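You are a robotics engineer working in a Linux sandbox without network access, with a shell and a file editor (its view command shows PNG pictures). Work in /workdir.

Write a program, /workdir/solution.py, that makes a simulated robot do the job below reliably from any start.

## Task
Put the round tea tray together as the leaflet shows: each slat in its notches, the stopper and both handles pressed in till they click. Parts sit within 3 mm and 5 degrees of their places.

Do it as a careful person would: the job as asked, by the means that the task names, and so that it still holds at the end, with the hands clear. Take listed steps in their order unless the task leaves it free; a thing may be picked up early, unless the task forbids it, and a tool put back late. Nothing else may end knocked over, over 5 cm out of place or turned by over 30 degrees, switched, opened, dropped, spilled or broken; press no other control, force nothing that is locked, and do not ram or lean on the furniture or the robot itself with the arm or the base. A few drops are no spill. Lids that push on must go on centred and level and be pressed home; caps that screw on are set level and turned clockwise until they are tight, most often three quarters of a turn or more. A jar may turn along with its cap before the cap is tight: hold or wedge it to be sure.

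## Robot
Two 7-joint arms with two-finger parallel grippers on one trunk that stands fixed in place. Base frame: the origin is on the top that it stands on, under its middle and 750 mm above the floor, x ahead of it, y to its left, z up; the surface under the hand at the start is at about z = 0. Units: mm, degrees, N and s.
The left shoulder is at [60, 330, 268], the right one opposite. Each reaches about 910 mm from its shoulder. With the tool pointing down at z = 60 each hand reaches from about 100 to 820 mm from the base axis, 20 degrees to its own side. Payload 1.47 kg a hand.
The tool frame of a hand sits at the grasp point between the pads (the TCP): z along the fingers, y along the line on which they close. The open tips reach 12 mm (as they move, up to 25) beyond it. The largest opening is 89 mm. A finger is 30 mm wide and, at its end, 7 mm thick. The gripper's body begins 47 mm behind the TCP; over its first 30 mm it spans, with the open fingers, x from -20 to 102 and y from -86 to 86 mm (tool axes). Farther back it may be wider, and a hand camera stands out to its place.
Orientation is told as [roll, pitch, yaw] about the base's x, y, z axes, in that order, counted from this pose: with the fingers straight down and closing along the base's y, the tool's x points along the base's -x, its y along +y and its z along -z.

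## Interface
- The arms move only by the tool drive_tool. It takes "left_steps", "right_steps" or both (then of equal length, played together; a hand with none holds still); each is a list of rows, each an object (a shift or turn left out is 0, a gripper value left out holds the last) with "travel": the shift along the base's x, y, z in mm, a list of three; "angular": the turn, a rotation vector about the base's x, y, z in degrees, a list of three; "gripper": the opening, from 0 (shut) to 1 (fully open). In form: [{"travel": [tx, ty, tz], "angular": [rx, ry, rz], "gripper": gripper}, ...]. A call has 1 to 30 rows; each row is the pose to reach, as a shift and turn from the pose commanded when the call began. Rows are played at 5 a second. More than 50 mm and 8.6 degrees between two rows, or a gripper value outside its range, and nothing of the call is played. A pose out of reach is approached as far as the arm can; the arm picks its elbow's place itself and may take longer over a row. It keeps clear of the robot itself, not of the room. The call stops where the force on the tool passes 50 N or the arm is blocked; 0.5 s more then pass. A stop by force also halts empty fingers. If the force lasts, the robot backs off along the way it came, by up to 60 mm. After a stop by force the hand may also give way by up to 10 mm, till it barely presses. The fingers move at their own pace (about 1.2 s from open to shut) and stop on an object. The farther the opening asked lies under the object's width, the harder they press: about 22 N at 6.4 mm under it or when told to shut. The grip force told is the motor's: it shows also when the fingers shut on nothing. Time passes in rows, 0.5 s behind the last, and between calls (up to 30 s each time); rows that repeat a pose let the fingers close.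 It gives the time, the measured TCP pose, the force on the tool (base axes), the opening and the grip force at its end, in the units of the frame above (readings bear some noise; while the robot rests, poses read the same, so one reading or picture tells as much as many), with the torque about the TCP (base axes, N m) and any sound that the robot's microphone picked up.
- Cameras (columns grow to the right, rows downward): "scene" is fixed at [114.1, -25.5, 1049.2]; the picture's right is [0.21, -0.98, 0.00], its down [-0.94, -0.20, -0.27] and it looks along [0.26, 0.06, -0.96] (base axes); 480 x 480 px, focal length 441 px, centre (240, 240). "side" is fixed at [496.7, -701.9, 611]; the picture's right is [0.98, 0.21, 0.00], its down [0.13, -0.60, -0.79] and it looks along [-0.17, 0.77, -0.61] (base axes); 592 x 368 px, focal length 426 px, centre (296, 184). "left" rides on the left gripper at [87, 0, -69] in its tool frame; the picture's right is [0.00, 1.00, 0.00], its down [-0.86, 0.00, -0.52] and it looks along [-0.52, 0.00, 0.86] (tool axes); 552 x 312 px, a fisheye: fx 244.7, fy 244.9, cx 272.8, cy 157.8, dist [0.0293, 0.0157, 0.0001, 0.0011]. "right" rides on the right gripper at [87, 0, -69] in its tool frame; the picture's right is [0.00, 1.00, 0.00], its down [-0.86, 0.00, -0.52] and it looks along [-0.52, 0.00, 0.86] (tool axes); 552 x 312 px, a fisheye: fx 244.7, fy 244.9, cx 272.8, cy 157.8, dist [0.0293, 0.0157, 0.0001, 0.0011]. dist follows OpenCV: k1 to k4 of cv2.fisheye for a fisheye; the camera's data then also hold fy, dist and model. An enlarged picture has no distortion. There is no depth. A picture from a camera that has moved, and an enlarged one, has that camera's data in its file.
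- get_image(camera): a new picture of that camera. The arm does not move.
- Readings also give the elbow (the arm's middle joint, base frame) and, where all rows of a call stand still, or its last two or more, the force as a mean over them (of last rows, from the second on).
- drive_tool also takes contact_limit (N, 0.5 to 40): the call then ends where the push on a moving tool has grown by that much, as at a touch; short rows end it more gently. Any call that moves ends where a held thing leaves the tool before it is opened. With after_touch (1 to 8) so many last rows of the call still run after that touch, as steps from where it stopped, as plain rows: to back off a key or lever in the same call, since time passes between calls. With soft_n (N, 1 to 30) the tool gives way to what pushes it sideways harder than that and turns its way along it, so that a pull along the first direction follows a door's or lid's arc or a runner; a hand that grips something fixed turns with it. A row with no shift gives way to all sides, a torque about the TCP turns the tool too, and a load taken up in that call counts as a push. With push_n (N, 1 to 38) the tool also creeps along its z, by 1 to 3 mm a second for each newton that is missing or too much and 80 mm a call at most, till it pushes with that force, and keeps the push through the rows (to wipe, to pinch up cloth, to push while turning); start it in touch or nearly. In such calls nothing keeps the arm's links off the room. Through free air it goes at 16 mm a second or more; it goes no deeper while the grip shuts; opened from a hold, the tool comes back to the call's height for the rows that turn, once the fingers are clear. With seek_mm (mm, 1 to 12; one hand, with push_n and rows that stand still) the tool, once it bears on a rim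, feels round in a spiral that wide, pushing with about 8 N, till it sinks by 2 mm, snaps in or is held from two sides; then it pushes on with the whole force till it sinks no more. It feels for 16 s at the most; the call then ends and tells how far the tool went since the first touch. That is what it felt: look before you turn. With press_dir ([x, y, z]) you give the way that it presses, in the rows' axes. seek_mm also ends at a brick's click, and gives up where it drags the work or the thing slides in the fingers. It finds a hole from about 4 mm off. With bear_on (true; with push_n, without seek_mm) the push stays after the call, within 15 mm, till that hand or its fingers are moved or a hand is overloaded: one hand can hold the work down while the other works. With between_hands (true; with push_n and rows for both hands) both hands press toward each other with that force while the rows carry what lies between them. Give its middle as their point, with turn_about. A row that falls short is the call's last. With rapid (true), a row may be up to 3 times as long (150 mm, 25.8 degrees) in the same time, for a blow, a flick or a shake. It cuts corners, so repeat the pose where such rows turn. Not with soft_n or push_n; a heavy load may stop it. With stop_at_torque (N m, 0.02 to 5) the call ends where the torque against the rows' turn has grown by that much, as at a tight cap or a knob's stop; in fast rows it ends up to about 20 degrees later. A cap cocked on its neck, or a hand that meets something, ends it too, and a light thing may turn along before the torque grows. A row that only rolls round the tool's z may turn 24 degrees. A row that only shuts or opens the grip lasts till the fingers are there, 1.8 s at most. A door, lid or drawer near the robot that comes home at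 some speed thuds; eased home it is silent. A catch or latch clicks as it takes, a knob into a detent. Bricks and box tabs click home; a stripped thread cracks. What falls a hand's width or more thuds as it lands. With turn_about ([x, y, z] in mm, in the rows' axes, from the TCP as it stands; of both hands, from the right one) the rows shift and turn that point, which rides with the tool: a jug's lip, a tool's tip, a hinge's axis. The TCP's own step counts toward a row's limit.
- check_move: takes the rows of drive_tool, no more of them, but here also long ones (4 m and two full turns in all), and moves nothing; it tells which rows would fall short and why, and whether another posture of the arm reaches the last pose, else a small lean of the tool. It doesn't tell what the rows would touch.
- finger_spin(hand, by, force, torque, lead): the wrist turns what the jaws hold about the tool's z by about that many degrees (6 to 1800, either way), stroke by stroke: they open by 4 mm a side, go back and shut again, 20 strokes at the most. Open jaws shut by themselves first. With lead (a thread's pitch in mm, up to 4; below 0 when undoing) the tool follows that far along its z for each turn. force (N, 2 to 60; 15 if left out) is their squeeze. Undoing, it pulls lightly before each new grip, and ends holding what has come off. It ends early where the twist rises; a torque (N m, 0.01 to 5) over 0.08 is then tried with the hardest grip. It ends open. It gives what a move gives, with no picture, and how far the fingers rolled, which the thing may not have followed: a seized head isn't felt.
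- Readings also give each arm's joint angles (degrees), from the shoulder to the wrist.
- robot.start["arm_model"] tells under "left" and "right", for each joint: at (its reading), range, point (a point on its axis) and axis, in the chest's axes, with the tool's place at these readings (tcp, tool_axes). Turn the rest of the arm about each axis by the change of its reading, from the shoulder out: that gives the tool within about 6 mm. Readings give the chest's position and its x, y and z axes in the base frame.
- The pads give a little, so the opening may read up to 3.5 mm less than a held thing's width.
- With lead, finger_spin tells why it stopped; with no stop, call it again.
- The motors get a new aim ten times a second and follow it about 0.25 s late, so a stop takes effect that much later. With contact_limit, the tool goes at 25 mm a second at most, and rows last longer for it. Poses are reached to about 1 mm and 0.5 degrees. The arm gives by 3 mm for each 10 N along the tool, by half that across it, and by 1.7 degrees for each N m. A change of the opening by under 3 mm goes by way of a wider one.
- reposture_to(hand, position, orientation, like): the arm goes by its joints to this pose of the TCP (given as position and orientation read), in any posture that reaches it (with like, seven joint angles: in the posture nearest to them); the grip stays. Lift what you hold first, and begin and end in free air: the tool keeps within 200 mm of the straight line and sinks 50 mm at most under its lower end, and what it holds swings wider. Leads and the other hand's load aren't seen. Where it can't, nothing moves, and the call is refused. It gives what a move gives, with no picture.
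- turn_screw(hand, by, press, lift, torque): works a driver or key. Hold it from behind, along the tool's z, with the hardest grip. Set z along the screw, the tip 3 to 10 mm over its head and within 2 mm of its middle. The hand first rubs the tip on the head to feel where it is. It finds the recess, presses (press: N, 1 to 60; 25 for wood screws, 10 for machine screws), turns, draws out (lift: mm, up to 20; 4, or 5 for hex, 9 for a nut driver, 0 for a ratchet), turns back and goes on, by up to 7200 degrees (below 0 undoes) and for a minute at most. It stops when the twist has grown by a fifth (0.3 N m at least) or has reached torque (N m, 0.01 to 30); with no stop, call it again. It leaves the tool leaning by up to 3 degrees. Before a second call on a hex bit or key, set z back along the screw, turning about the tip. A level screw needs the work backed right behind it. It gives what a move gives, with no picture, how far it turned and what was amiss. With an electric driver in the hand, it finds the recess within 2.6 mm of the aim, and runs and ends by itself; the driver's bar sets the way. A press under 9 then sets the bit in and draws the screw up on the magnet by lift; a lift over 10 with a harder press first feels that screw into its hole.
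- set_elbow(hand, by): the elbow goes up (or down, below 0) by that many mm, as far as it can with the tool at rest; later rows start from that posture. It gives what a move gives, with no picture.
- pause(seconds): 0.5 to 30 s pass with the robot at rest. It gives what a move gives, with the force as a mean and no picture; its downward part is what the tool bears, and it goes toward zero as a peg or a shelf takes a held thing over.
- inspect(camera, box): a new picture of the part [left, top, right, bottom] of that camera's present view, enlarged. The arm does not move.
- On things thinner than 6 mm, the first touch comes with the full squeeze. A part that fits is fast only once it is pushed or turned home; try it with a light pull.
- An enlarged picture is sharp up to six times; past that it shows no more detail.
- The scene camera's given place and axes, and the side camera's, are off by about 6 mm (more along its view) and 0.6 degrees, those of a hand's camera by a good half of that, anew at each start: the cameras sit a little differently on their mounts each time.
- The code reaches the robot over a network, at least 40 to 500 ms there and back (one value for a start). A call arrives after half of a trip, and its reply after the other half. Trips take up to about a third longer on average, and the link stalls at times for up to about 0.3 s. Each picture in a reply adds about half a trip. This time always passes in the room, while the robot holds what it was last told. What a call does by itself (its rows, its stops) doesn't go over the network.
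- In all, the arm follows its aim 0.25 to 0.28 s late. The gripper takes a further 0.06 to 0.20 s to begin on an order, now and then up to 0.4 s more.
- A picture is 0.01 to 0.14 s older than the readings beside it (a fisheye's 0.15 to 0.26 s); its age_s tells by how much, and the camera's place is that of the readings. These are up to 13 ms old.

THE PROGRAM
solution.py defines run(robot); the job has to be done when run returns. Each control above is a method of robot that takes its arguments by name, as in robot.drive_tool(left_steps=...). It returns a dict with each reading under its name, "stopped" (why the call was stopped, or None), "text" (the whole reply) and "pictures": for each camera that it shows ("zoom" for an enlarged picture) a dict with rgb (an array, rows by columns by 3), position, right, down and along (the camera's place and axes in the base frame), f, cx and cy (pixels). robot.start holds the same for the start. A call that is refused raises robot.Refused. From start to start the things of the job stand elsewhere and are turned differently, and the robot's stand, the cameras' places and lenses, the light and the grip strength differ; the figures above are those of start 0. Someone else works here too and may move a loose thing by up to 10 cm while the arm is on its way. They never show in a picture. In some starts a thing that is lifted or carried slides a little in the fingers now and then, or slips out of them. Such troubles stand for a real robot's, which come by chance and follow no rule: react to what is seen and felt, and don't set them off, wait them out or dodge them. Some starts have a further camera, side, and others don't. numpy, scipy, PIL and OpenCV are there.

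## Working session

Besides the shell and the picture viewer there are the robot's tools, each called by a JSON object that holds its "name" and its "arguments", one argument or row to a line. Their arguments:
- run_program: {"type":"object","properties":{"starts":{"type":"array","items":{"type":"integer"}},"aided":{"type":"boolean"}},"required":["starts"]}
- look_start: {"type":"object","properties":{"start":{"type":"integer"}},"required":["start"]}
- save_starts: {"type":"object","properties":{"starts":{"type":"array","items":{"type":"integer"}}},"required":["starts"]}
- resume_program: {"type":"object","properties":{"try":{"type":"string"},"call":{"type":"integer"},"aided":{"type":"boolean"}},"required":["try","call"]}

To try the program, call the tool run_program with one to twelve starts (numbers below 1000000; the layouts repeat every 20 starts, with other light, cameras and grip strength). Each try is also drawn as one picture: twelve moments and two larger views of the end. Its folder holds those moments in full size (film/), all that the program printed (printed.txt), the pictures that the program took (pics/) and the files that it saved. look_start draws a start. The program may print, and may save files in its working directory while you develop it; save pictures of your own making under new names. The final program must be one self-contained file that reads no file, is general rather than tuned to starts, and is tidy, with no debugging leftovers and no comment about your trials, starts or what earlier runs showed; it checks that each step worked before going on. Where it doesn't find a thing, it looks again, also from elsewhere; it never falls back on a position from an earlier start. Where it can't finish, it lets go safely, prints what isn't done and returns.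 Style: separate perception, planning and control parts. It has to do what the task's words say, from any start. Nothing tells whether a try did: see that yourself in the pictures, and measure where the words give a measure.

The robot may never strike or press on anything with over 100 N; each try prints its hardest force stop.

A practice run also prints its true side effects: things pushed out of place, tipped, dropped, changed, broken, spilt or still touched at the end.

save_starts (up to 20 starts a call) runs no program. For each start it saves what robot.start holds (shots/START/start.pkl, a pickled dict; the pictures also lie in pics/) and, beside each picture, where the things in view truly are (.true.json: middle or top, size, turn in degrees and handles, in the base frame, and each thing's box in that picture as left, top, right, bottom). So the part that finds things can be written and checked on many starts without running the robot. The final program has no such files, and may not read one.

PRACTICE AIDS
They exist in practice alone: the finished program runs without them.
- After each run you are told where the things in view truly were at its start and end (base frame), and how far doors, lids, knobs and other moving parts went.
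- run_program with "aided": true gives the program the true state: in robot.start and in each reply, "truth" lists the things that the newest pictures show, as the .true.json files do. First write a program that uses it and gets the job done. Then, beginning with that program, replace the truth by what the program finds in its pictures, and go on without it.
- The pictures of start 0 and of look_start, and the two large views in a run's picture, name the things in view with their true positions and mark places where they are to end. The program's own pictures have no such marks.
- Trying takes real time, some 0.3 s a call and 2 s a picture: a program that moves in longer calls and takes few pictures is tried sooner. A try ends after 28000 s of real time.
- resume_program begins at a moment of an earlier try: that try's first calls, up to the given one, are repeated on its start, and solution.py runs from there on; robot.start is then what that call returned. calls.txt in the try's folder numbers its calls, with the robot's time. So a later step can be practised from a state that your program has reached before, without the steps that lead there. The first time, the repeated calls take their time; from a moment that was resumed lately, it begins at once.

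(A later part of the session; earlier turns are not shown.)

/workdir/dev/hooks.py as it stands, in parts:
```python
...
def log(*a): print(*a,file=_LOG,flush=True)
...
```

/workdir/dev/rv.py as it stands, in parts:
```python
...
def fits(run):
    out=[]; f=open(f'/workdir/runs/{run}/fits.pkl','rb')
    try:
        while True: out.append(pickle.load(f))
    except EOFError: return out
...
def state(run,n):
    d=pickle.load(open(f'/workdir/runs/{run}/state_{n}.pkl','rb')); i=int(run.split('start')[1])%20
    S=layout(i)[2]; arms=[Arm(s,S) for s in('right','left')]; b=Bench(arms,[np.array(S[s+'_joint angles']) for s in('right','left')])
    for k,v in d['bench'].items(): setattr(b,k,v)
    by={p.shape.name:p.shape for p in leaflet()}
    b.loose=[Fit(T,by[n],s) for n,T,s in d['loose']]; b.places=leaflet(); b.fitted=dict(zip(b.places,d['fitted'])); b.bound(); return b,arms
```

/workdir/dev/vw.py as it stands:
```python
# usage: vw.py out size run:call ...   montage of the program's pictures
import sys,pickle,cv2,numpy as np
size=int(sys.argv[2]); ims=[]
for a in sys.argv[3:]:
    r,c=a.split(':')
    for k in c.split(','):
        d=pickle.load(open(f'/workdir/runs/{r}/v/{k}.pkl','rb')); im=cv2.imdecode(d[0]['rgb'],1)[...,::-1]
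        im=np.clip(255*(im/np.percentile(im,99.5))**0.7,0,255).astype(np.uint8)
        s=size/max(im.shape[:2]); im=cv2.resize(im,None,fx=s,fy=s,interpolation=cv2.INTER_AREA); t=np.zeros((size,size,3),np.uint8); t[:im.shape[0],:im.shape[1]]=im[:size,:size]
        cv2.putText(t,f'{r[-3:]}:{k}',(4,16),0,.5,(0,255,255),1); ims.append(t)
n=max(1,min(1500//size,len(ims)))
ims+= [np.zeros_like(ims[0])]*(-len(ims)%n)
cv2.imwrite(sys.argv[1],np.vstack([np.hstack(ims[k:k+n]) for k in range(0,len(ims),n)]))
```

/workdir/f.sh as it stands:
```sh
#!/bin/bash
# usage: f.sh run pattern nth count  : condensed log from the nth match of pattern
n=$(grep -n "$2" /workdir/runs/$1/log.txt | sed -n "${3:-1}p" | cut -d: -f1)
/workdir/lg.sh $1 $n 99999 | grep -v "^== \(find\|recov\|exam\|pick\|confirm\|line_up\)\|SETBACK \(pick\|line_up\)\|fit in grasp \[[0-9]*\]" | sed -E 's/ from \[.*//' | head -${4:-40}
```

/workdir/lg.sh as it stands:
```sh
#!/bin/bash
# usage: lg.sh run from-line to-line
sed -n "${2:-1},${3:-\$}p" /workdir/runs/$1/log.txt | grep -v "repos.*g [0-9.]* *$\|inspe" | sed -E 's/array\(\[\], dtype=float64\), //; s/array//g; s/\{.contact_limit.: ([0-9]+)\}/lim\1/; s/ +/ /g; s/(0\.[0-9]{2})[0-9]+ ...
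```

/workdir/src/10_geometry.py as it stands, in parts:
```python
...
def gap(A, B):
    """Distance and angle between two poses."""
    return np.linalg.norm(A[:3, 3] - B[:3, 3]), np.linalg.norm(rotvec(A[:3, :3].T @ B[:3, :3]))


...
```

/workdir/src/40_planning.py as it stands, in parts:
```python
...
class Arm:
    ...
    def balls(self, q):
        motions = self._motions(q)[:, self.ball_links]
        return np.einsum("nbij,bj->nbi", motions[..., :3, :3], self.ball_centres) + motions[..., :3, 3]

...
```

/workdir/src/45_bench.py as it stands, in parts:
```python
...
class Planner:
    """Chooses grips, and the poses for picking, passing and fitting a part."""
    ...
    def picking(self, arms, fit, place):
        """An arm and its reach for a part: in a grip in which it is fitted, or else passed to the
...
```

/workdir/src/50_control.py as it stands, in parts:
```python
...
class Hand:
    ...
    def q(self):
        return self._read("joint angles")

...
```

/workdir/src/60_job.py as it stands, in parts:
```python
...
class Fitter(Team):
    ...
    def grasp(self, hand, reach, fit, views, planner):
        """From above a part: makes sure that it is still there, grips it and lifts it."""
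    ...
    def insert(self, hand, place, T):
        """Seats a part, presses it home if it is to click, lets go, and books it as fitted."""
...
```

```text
truly, at the end (base frame, mm): longest dark slat middle [300.0, 0.0, 35.0], turned -90.0 degrees; long pale slat middle [323.0, 0.0, 35.0], turned -91.0 degrees; long pale slat middle [277.0, 0.0, 35.0], turned -90.0 degrees; short dark slat middle [346.0, 1.0, 35.0], turned 88.0 degrees; short dark slat middle [254.0, 0.0, 35.0], turned -90.0 degrees; short pale slat middle [370.0, 1.0, 35.0], turned -91.0 degrees; short pale slat middle [231.0, 0.0, 35.0], turned 89.0 degrees; notched bearer middle [300.0, -26.0, 22.0], turned 0.0 degrees; notched bearer middle [301.0, 26.0, 22.0], turned 0.0 degrees; brass handle middle [302.0, 106.0, 55.0], turned 89.0 degrees; brass handle middle [301.0, -106.0, 55.0], turned 90.0 degrees; red drain stopper middle [302.0, 0.0, 15.0], turned 121.0 degrees; kettle lid middle [506.0, -172.0, 207.0], turned to 80.0 degrees (shut 0.0, open 80.0); kettle lid button middle [502.0, -195.0, 148.0], slid to -0.0 (shut 0.0, open 3.0); mobile phone middle [305.0, 389.0, 5.0], turned -86.0 degrees; slat board middle [349.0, 238.0, 7.0], turned -92.0 degrees
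truly, parts that move: kettle lid turns from 0 (shut) to 80 (open) degrees: 80 at the start, 80 to 80 on the way, 80 at the end; kettle lid button slides from 0 (shut) to 3 (open) mm: -0 at the start, -0 to -0 on the way, -0 at the end; earbud case lid turns from 0 (shut) to 100 (open) degrees: -0 at the start, -0 to -0 on the way, -0 at the end; kettle switch turns from 0 (shut) to 14 (open) degrees: 0 at the start, 0 to 0 on the way, 0 at the end; top desk drawer slides from 0 (shut) to 360 (open) mm: 0 at the start, 0 to 0 on the way, 0 at the end
stopper: the fingers met something on the way down
stopper: it cannot be fitted from this grip
short dark slat: it did not go in
short dark slat: the fingers did not close on it as they should
short dark slat: it has moved
short dark slat: it lay too close to something to be gripped
short dark slat: the fingers did not close on it as they should
short dark slat: the fingers met something on the way down
short dark slat: it lay too close to something to be gripped
short dark slat: it lay too close to something to be gripped
The tray is put together.
calls 635 real 2265 cpu 180

start 313: the program ran to its end; ended at 802 s after 457 calls; force stops 0; side effects: none; picture: runs/021_start313/film.png
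truly, at the start (base frame, mm): longest dark slat middle [162.0, 182.0, 15.0], turned 179.0 degrees; long pale slat middle [267.0, 122.0, 20.0], turned 0.0 degrees; long pale slat middle [327.0, 299.0, 7.0], turned -176.0 degrees; short dark slat middle [248.0, 368.0, 17.0], turned 22.0 degrees; short dark slat middle [267.0, 209.0, 20.0], turned 0.0 degrees; short pale slat middle [485.0, 183.0, 7.0], turned 103.0 degrees; short pale slat middle [364.0, 178.0, 15.0], turned -95.0 degrees; notched bearer middle [213.0, -186.0, 9.0], turned -14.0 degrees; notched bearer middle [160.0, -412.0, 17.0], turned 86.0 degrees; brass handle middle [422.0, -336.0, 22.0], turned 9.0 degrees; brass handle middle [328.0, -359.0, 27.0], turned 37.0 degrees; red drain stopper middle [285.0, -285.0, 19.0], turned 121.0 degrees; kettle lid middle [456.0, -222.0, 207.0], turned to 80.0 degrees (shut 0.0, open 80.0); kettle lid button middle [452.0, -245.0, 148.0], slid to -0.0 (shut 0.0, open 3.0); bottle cap middle [650.0, 423.0, 174.0], turned -52.0 degrees; stoneware cup middle [418.0, -63.0, 35.0], turned 111.0 degrees
truly, at the end (base frame, mm): longest dark slat middle [252.0, -52.0, 35.0], turned 91.0 degrees; long pale slat middle [229.0, -50.0, 35.0], turned -89.0 degrees; long pale slat middle [276.0, -51.0, 35.0], turned 90.0 degrees; short dark slat middle [206.0, -50.0, 35.0], turned -89.0 degrees; short dark slat middle [298.0, -51.0, 35.0], turned -90.0 degrees; short pale slat middle [321.0, -50.0, 35.0], turned 90.0 degrees; short pale slat middle [184.0, -51.0, 35.0], turned 91.0 degrees; notched bearer middle [252.0, -76.0, 22.0], turned 0.0 degrees; notched bearer middle [252.0, -24.0, 22.0], turned -180.0 degrees; brass handle middle [252.0, 56.0, 55.0],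 turned 90.0 degrees; brass handle middle [251.0, -156.0, 55.0], turned 91.0 degrees; red drain stopper middle [251.0, -50.0, 15.0], turned -177.0 degrees; kettle lid middle [456.0, -222.0, 207.0], turned to 80.0 degrees (shut 0.0, open 80.0); kettle lid button middle [452.0, -245.0, 148.0], slid to -0.0 (shut 0.0, open 3.0); earbud case lid middle [382.0, 396.0, 20.0], turned to -0.0 degrees (shut 0.0, open 100.0); bearer board middle [357.0, -366.0, 11.0], turned -77.0 degrees
truly, parts that move: kettle lid turns from 0 (shut) to 80 (open) degrees: 80 at the start, 80 to 80 on the way, 80 at the end; kettle lid button slides from 0 (shut) to 3 (open) mm: -0 at the start, -0 to -0 on the way, -0 at the end; earbud case lid turns from 0 (shut) to 100 (open) degrees: -0 at the start, -0 to -0 on the way, -0 at the end; top desk drawer slides from 0 (shut) to 360 (open) mm: 0 at the start, 0 to 0 on the way, 0 at the end; kettle switch turns from 0 (shut) to 14 (open) degrees: 0 at the start, 0 to 0 on the way, 0 at the end
The tray is put together.
calls 455 real 1658 cpu 131
```

```bash
cd /workdir; grep -n -B4 -A2 "held up" runs/021_start309/log.txt | cut -c1-420 | head -24; grep -h "TEXT" runs/021_start30[14]/log.txt | cut -c1-330 | head -4
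```

```text
270-== pick long pale slat[228.9 289.5  19.2]  long pale slat[23.  0. 35.] [real 744 cpu 70]
271-  #171 t=360 drive l (2, array([], dtype=float64), 0.24719101123595505)  -> [234.7, 272.9, 154.4] F [0.1, 0.6, -0.4] o 22.0 g 0.1  
272-  #172 t=363 repos l   -> [237.3, 280.9, 97.9] F [0.8, -0.8, 0.7] o 22.0 g 0.1 stopped : the arm was blocked {'the left forearm leant on something, up to 21 N': '', 'stops so far': 1, 'stopped (left hand)': 'the arm was blocked; the commanded pose is now the measured one'}
273-      TEXT the left forearm leant on something, up to 21 N | stops so far: 1 | stopped (left hand): the arm was blocked; the commanded pose is now the measured one
274:   SETBACK pick Setback the left hand was held up
275-== recover  [real 752 cpu 71]
276-== find_part   [real 752 cpu 71]
--
327-== pick long pale slat[229.  289.6  19.3]  long pale slat[-23.   0.  35.] [real 852 cpu 76]
328-  #203 t=424 drive l (2, array([], dtype=float64), 0.24719101123595505)  -> [234.3, 272.2, 154.7] F [-0.4, 0.1, -0.1] o 22.1 g 0.2  {'stops so far': 1}
329-  #204 t=426 repos l   -> [236.8, 280.7, 98.3] F [-0.6, 0.1, -0.5] o 22.1 g 0.1 stopped : the arm was blocked (forearm on something outside) {'the left forearm leant on something, up to 17 N': '', 'stops so far': 2, 'stopped (left hand)': 'the arm was blocked (forearm on something outside); the commanded pose is now the measured one'}
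330-      TEXT the left forearm leant on something, up to 17 N | stops so far: 2 | stopped (left hand): the arm was blocked (forearm on something outside); the commanded pose is now the measured one
331:   SETBACK pick Setback the left hand was held up
332-== recover  [real 859 cpu 77]
333-== find_part   [real 859 cpu 77]
--
339-== pick long pale slat[229.1 289.6  19.3]  long pale slat[-23.   0.  35.] [real 870 cpu 79]
340-  #209 t=435 drive l (2, array([], dtype=float64), 0.24719101123595505)  -> [234.4, 271.4, 155.0] F [-0.6, -0.1, -0.7] o 22.1 g 0.1  {'stops so far': 2}
341-  #210 t=437 repos l   -> [236.7, 280.4, 99.9] F [-0.3, -0.2, 0.1] o 22.1 g 0.1 stopped : the arm was blocked (forearm on something outside) {'the left forearm leant on something, up to 22 N': '', 'stops so far': 3, 'stopped (left hand)': 'the arm was blocked (forearm on something outside); the commanded pose is now the measured one'}
342-      TEXT the left forearm leant on something, up to 22 N | stops so far: 3 | stopped (left hand): the arm was blocked (forearm on something outside); the commanded pose is now the measured one
343:   SETBACK pick Setback the left hand was held up
344-== recover  [real 876 cpu 79]
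345-== find_part   [real 876 cpu 80]
--
      TEXT right joints allow a turn about the tool's z of: [120.0, -280.0] | the right tool went since the first touch: [-1.2, -1.1, -8.1] | heard: snap | stopped in row 3 (right hand): it sank and bears again, or is held from two sides; the commanded pose is now the measured one
      TEXT right joints allow a turn about the tool's z of: [140.0, -220.0] | the right tool went since the first touch: [0.3, -0.2, -1.0] | heard: snap | stopped in row 3 (right hand): it sank and bears again, or is held from two sides; the commanded pose is now the measured one
```

```bash
cd /workdir; ./f.sh 021_start308 "== fill stopper" 1 34
```

```text
== fill stopper[0. 0. 15.]
 m_part [66, 68] stopper [389.3 -340.6 11.2] yaw 0.5 pitch 1.7 roll -179.9 s 0.76 l 65
 #69 r (2, 0.31) -> [385.5, -333.4, 101.0] F [-0.3, 0.2, 0.7] o 27.7 
== grasp right T [388.5 -340.6 37.] yaw 0.5 pitch 1.7 roll -179.9 grip (19, 0.0, [0., 0., -25.8]) stopper[389.3 -340.6 11.2]
 fit in grasp [66, 68, 71] stopper [389.3 -340.6 11.1] yaw -1.3 pitch 1.5 roll -179.9 s 0.80 l 65
 #72 r (5, [1.1, 0.1, -38.1]) lim5 -> [387.4, -341.1, 51.1] F [-0.2, 0.2, -0.6] o 27.7 
 #73 r (11, [0.4, 0., -14.]) lim3 -> [388.6, -340.1, 37.3] F [0.0, -0.1, -0.5] o 28.2 
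 #74 r (2, 0.0) -> [390.4, -341.7, 40.7] F [-1.1, -4.6, 6.7] o 15.1 
 #75 r (9, [0., 0., 64.]) lim8 -> [389.3, -341.5, 100.6] F [1.0, -2.5, 0.5] o 15.1 
== pass_over right stopper[0. 0. 15.]
 #76 l (2, 0.25) -> [310.2, 329.2, 337.6] F [0.0, 0.8, 0.4] o 22.9 
 SETBACK pass_over Dropped it slipped out of the fingers
== survey
 spot_parts [79, 81, 83, 86, 88, 90] long pale slat [316.9 288.4 22.2] yaw 0.1 pitch -0.0 roll 4.7 s 0.94 l 472
 spot_parts [79, 81, 83, 86, 88, 90] short dark slat [317.1 259.6 21.7] yaw -0.1 pitch 0.6 roll 1.9 s 0.92 l 480
 spot_parts [79, 81, 83, 86, 88, 90] short dark slat [317.7 201.2 21.7] yaw -0.2 pitch -0.0 roll 0.5 s 0.91 l 565
 spot_parts [79, 81, 83, 86, 88, 90] longest dark slat [317.5 230.5 21.8] yaw -0.2 pitch -0.0 roll 0.9 s 0.88 l 400
 spot_parts [79, 81, 83, 86, 88, 90] long pale slat [317.3 172.1 21.5] yaw 0.0 pitch 0.2 roll -3.6 s 0.84 l 541
 spot_parts [79, 81, 83, 86, 88, 90] bearer [312.4 -163.8 21.5] yaw 0.2 pitch 0.2 roll 0.4 s 0.78 l 687
 spot_parts [79, 81, 83, 86, 88, 90] bearer [312.6 -199.3 21.7] yaw 0.2 pitch 0.1 roll -1.2 s 0.77 l 808
 spot_parts [79, 81, 83, 86, 88, 90] short pale slat [466.1 326.4 9.7] yaw 174.9 pitch -2.1 roll -0.5 s 0.81 l 413
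 spot_parts [79, 81, 83, 86, 88, 90] short pale slat [289.8 412.9 18.2] yaw 83.6 pitch -3.7 roll -1.4 s 0.66 l 443
 spot_parts [79, 81, 83, 86, 88, 90] handle [223.7 -241.6 11.7] yaw 177.9 pitch -11.6 roll 85.4 s 0.79 l 239
 spot_parts [79, 81, 83, 86, 88, 90] handle [500. -305.8 21.1] yaw -7.4 pitch 0.2 roll -0.4 s 0.62 l 258
== survey
 spot_parts [93, 95, 97, 100, 102, 104] long pale slat [317.1 289. 19.8] yaw -0.3 pitch 0.4 roll 6.3 s 0.90 l 544
 spot_parts [93, 95, 97, 100, 102, 104] short dark slat [317.4 201.3 21.4] yaw -0.1 pitch 0.3 roll 0.2 s 0.90 l 517
 spot_parts [93, 95, 97, 100, 102, 104] longest dark slat [317.4 230.5 20.8] yaw -0.1 pitch 0.2 roll 2.3 s 0.89 l 616
 spot_parts [93, 95, 97, 100, 102, 104] long pale slat [317.4 172.4 21.9] yaw -0.1 pitch 0.1 roll -1.4 s 0.89 l 523
 spot_parts [93, 95, 97, 100, 102, 104] short dark slat [317.3 259.7 20.8] yaw -0.2 pitch 0.2 roll 3.1 s 0.87 l 482
 spot_parts [93, 95, 97, 100, 102, 104] bearer [311.9 -164. 22.1] yaw 0.1 pitch 0.1 roll 0.2 s 0.76 l 716
 spot_parts [93, 95, 97, 100, 102, 104] bearer [311.8 -200.1 22.6] yaw 0.1 pitch -0.1 roll -1.2 s 0.73 l 822
 spot_parts [93, 95, 97, 100, 102, 104] short pale slat [466. 326.2 9.4] yaw 175.3 pitch 1.8 roll 1.7 s 0.91 l 444
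 spot_parts [93, 95, 97, 100, 102, 104] short pale slat [290.2 411.6 15.7] yaw 81.6 pitch 2.5 roll -1.2 s 0.61 l 391
```

```bash
cd /workdir; sed -n '/== grasp right/,+12p' runs/021_start308/log.txt | cut -c1-200 | tail -7; grep -n "#7[5-9] " runs/021_start308/log.txt | cut -c1-170; python dev/vw.py /tmp/a.png 450 021_start308:66,68,71,79
```

```text
  #74 t=147 drive r (2, array([], dtype=float64), 0.0)  -> [390.4, -341.7, 40.7] F [-1.1, -4.6, 6.7] o 15.1 g 20.9  
  #75 t=151 drive r (9, array([ 0.,  0., 64.]), '') {'contact_limit': 8} -> [389.3, -341.5, 100.6] F [1.0, -2.5, 0.5] o 15.1 g 20.9  
== line_up right stopper[ 0.  0. 15.] [real 471 cpu 48]
== pass_over right stopper[ 0.  0. 15.] [real 472 cpu 49]
  #76 t=153 drive l (2, array([], dtype=float64), 0.25842696629213485)  -> [310.2, 329.2, 337.6] F [0.0, 0.8, 0.4] o 22.9 g 0.1  
  #77 t=156 repos r   -> [276.1, -164.4, 169.7] F [-0.6, 1.3, 0.1] o 14.9 g 21.1  
   SETBACK pass_over Dropped it slipped out of the fingers
101:  #75 t=151 drive r (9, array([ 0.,  0., 64.]), '') {'contact_limit': 8} -> [389.3, -341.5, 100.6] F [1.0, -2.5, 0.5] o 15.1 g 20.9  
104:  #76 t=153 drive l (2, array([], dtype=float64), 0.25842696629213485)  -> [310.2, 329.2, 337.6] F [0.0, 0.8, 0.4] o 22.9 g 0.1  
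105:  #77 t=156 repos r   -> [276.1, -164.4, 169.7] F [-0.6, 1.3, 0.1] o 14.9 g 21.1  
111:  #78 t=158 repos r   -> [384.7, -130.3, 349.2] F [-1.1, 0.7, -0.1] o 14.9 g 21.1  
112:  #79 t=158 inspe r  {'box': [120, 0, 432, 312]}  
```

View /tmp/a.png

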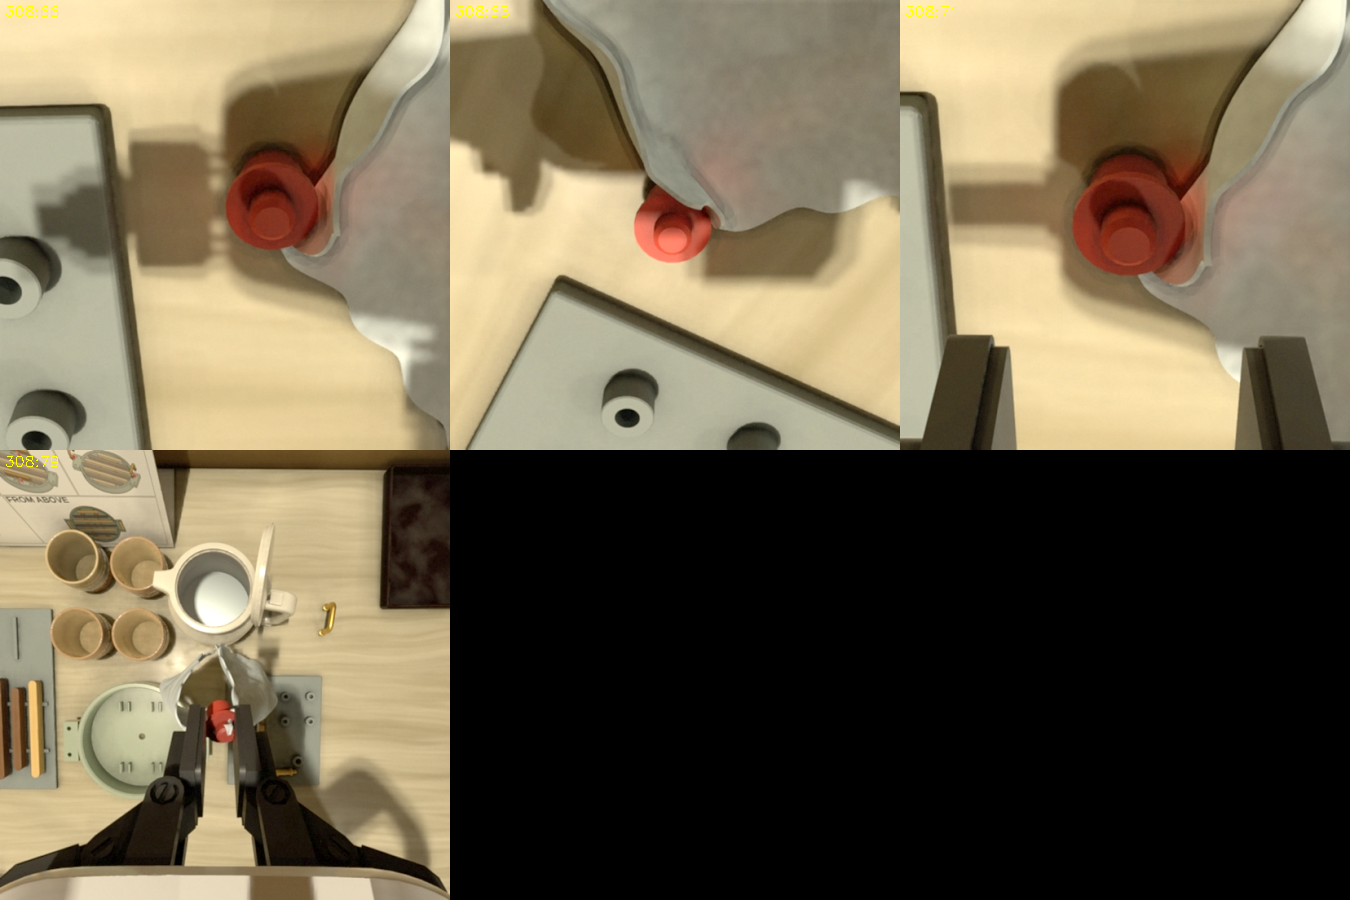

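```bash
cd /workdir; grep -n "^172\|^ *172\b\|^171" runs/021_start309/calls.txt | cut -c1-500; grep -h -B1 -A1 "held up" runs/021_start30[14]/log.txt | grep -v "== rec" | cut -c1-260 | head -12; grep -h -B3 "held up" runs/021_start30[14]/log.txt | grep "repos" | cut -c1-250; grep -l "leant" runs/*/log.txt
```

```text
171:171 360.4 s drive_tool
172:172 362.9 s reposture_to
  #369 t=726 repos l   -> [155.7, 313.9, 552.1] F [0.8, 0.1, 0.3] o 15.8 g 0.0  
   SETBACK examine Setback the left hand was held up
   SETBACK line_up Setback the left hand was held up
--
  #373 t=739 repos l   -> [156.3, 313.5, 552.3] F [0.3, 0.0, 0.8] o 15.8 g 0.1  
   SETBACK examine Setback the left hand was held up
   SETBACK line_up Setback the left hand was held up
--
  #377 t=753 repos l   -> [155.7, 314.6, 552.4] F [1.6, -0.7, 0.1] o 15.8 g 0.1  
   SETBACK examine Setback the left hand was held up
   SETBACK line_up Setback the left hand was held up
--
  #369 t=726 repos l   -> [155.7, 313.9, 552.1] F [0.8, 0.1, 0.3] o 15.8 g 0.0  
  #373 t=739 repos l   -> [156.3, 313.5, 552.3] F [0.3, 0.0, 0.8] o 15.8 g 0.1  
  #377 t=753 repos l   -> [155.7, 314.6, 552.4] F [1.6, -0.7, 0.1] o 15.8 g 0.1  
  #367 t=648 repos l   -> [157.3, 314.4, 552.2] F [0.9, 0.0, 0.6] o 15.7 g 0.1  
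  #371 t=661 repos l   -> [157.4, 313.9, 551.8] F [0.3, -1.3, 0.0] o 15.7 g 0.2  
  #375 t=674 repos l   -> [156.5, 315.0, 552.6] F [0.4, -0.1, 0.4] o 15.7 g 0.0  
runs/021_start309/log.txt
```

```bash
cd /workdir; cat > /tmp/t.py <<'E'
import re,glob,collections,numpy as np
R=collections.defaultdict(list)
for fn in sorted(glob.glob('runs/021_*/log.txt')+glob.glob('runs/014_*/log.txt')):
    w=None
    for l in open(fn):
        m=re.search(r'== grasp.*grip \((\d+),.*\) ([a-z ]+)\[',l)
        if m: w=(m.group(2).split()[-1],int(m.group(1)))
        m=re.search(r'float64\), 0\.0\).* F \[(.*)\] o ([\d.]+)',l)
        if m and w: R[w].append((float(m.group(2)),np.linalg.norm(eval(m.group(1))))); w=None
for k,v in sorted(R.items()):
    v=np.array(v); print(k,len(v),np.percentile(v[:,0],[0,5,25,50,75,95,100]).round(1),'F',np.percentile(v[:,1],[50,90,100]).round(1))
E
python /tmp/t.py
```

```text
('bearer', 8) 38 [7.7 7.8 7.9 8.  8.1 8.2 8.3] F [0.8 1.4 2.1]
('bearer', 24) 10 [ 0.   0.   0.   0.  17.9 24.1 24.1] F [0.7 1.2 1.3]
('handle', 8) 23 [7.8 7.8 8.  8.3 8.4 8.6 8.7] F [0.8 1.3 1.5]
('handle', 50) 12 [ 0.   0.  39.5 50.3 50.6 50.7 50.9] F [ 0.9  3.5 12.5]
('handle', 53) 3 [51.4 51.4 51.4 51.5 52.2 52.8 53. ] F [1.  3.4 4. ]
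('slat', 13) 113 [ 0.  12.6 12.9 13.1 13.3 13.4 13.7] F [0.8 1.3 1.9]
('slat', 14) 14 [ 0.   0.  13.8 14.  14.1 14.5 14.7] F [0.9 1.9 7.6]
('stopper', 14) 18 [13.4 13.7 13.9 14.  14.  14.  14.3] F [0.7 1.  1.5]
('stopper', 19) 12 [15.1 17.  18.6 18.7 18.8 18.9 18.9] F [0.9 1.  8.2]
```

```bash
cd /workdir/dev; ls ../runs/021_start309/state_* ../runs/021_start309/film | tr '\n' ' '; cat > /tmp/t.py <<'E'
import sys; sys.path.insert(0,'/workdir/dev')
from rv import *
import glob
run='021_start309'; n=sorted(int(f.split('_')[-1][:-4]) for f in glob.glob(f'/workdir/runs/{run}/state_*'))[-1]
b,arms=state(run,n); T=[T for nm,v,s,T in fits(run) if nm=='measure_part'][-1]
f=min(b.loose,key=lambda f:gap(f.T,T)[0]); f.T=T; P=Planner(b,f)
a,r=P.picking(arms[::-1],f,b.places[5]); print(b.fixed.fence,r.q.round(),r.hover.round(2),sep='\n')
B=a.balls(r.q)[0]
for l,c,rad in zip(a.ball_links,B,a.radii):
    if l in(2,3,4,5): print(l,c.round(),rad)
t=b.tall; w=t[(t[:,1]>440)]; print(len(w)); 
for x0 in range(0,700,100):
    s=w[(w[:,0]>=x0)&(w[:,0]<x0+100)]
    if len(s): print(x0,len(s),np.percentile(s[:,1],[5,50,95]),np.percentile(s[:,2],[5,50,95]))
E
python /tmp/t.py; cd ..; python - <<'E'
import cv2,glob
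f=sorted(glob.glob('/workdir/runs/021_start309/film/*')); im=cv2.imread(f[8]); print(f[8],im.shape); cv2.imwrite('/tmp/a.png',im)
E
```

```text
../runs/021_start309/state_117.pkl ../runs/021_start309/state_142.pkl ../runs/021_start309/state_166.pkl ../runs/021_start309/state_198.pkl ../runs/021_start309/state_62.pkl ../runs/021_start309/state_87.pkl  ../runs/021_start309/film: 00_0s.png 01_25s.png 02_50s.png 03_74s.png 04_125s.png 05_161s.png 06_204s.png 07_257s.png 08_319s.png 09_377s.png 10_468s.png 11_552s.png (-700, np.float64(482.9208185595963))
[ 22. -37.   0. 172.  -7.  59. -13.]
[[  0.76  -0.63  -0.17 236.29]
 [ -0.61  -0.77   0.17 280.97]
 [ -0.24  -0.03  -0.97  92.26]
 [  0.     0.     0.     1.  ]]
2 [-78. 353. 533.] 58.0
2 [-67. 381. 533.] 58.0
2 [-56. 408. 533.] 58.0
3 [-67. 381. 533.] 58.0
3 [-39. 369. 530.] 58.0
3 [-11. 358. 528.] 58.0
3 [ 17. 347. 526.] 58.0
3 [ 45. 336. 523.] 58.0
4 [ 45. 336. 523.] 52.0
4 [ 69. 326. 499.] 52.0
4 [ 93. 317. 474.] 52.0
4 [116. 308. 449.] 52.0
4 [140. 298. 424.] 52.0
4 [164. 289. 399.] 52.0
4 [188. 279. 374.] 52.0
4 [211. 270. 349.] 52.0
5 [211. 270. 349.] 52.0
5 [224. 266. 321.] 52.0
5 [237. 262. 293.] 52.0
5 [249. 259. 265.] 52.0
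5 [262. 255. 238.] 52.0
3033
300 40 [494.58 497.38 502.35] [110.37 156.43 174.08]
400 2459 [486.27 495.1  507.94] [103.55 178.45 182.9 ]
500 112 [485.94 489.92 499.42] [100.17 153.79 178.66]
600 168 [440.91 446.99 453.63] [ 80.3  130.86 168.12]
/workdir/runs/021_start309/film/08_319s.png (400, 640, 3)
```

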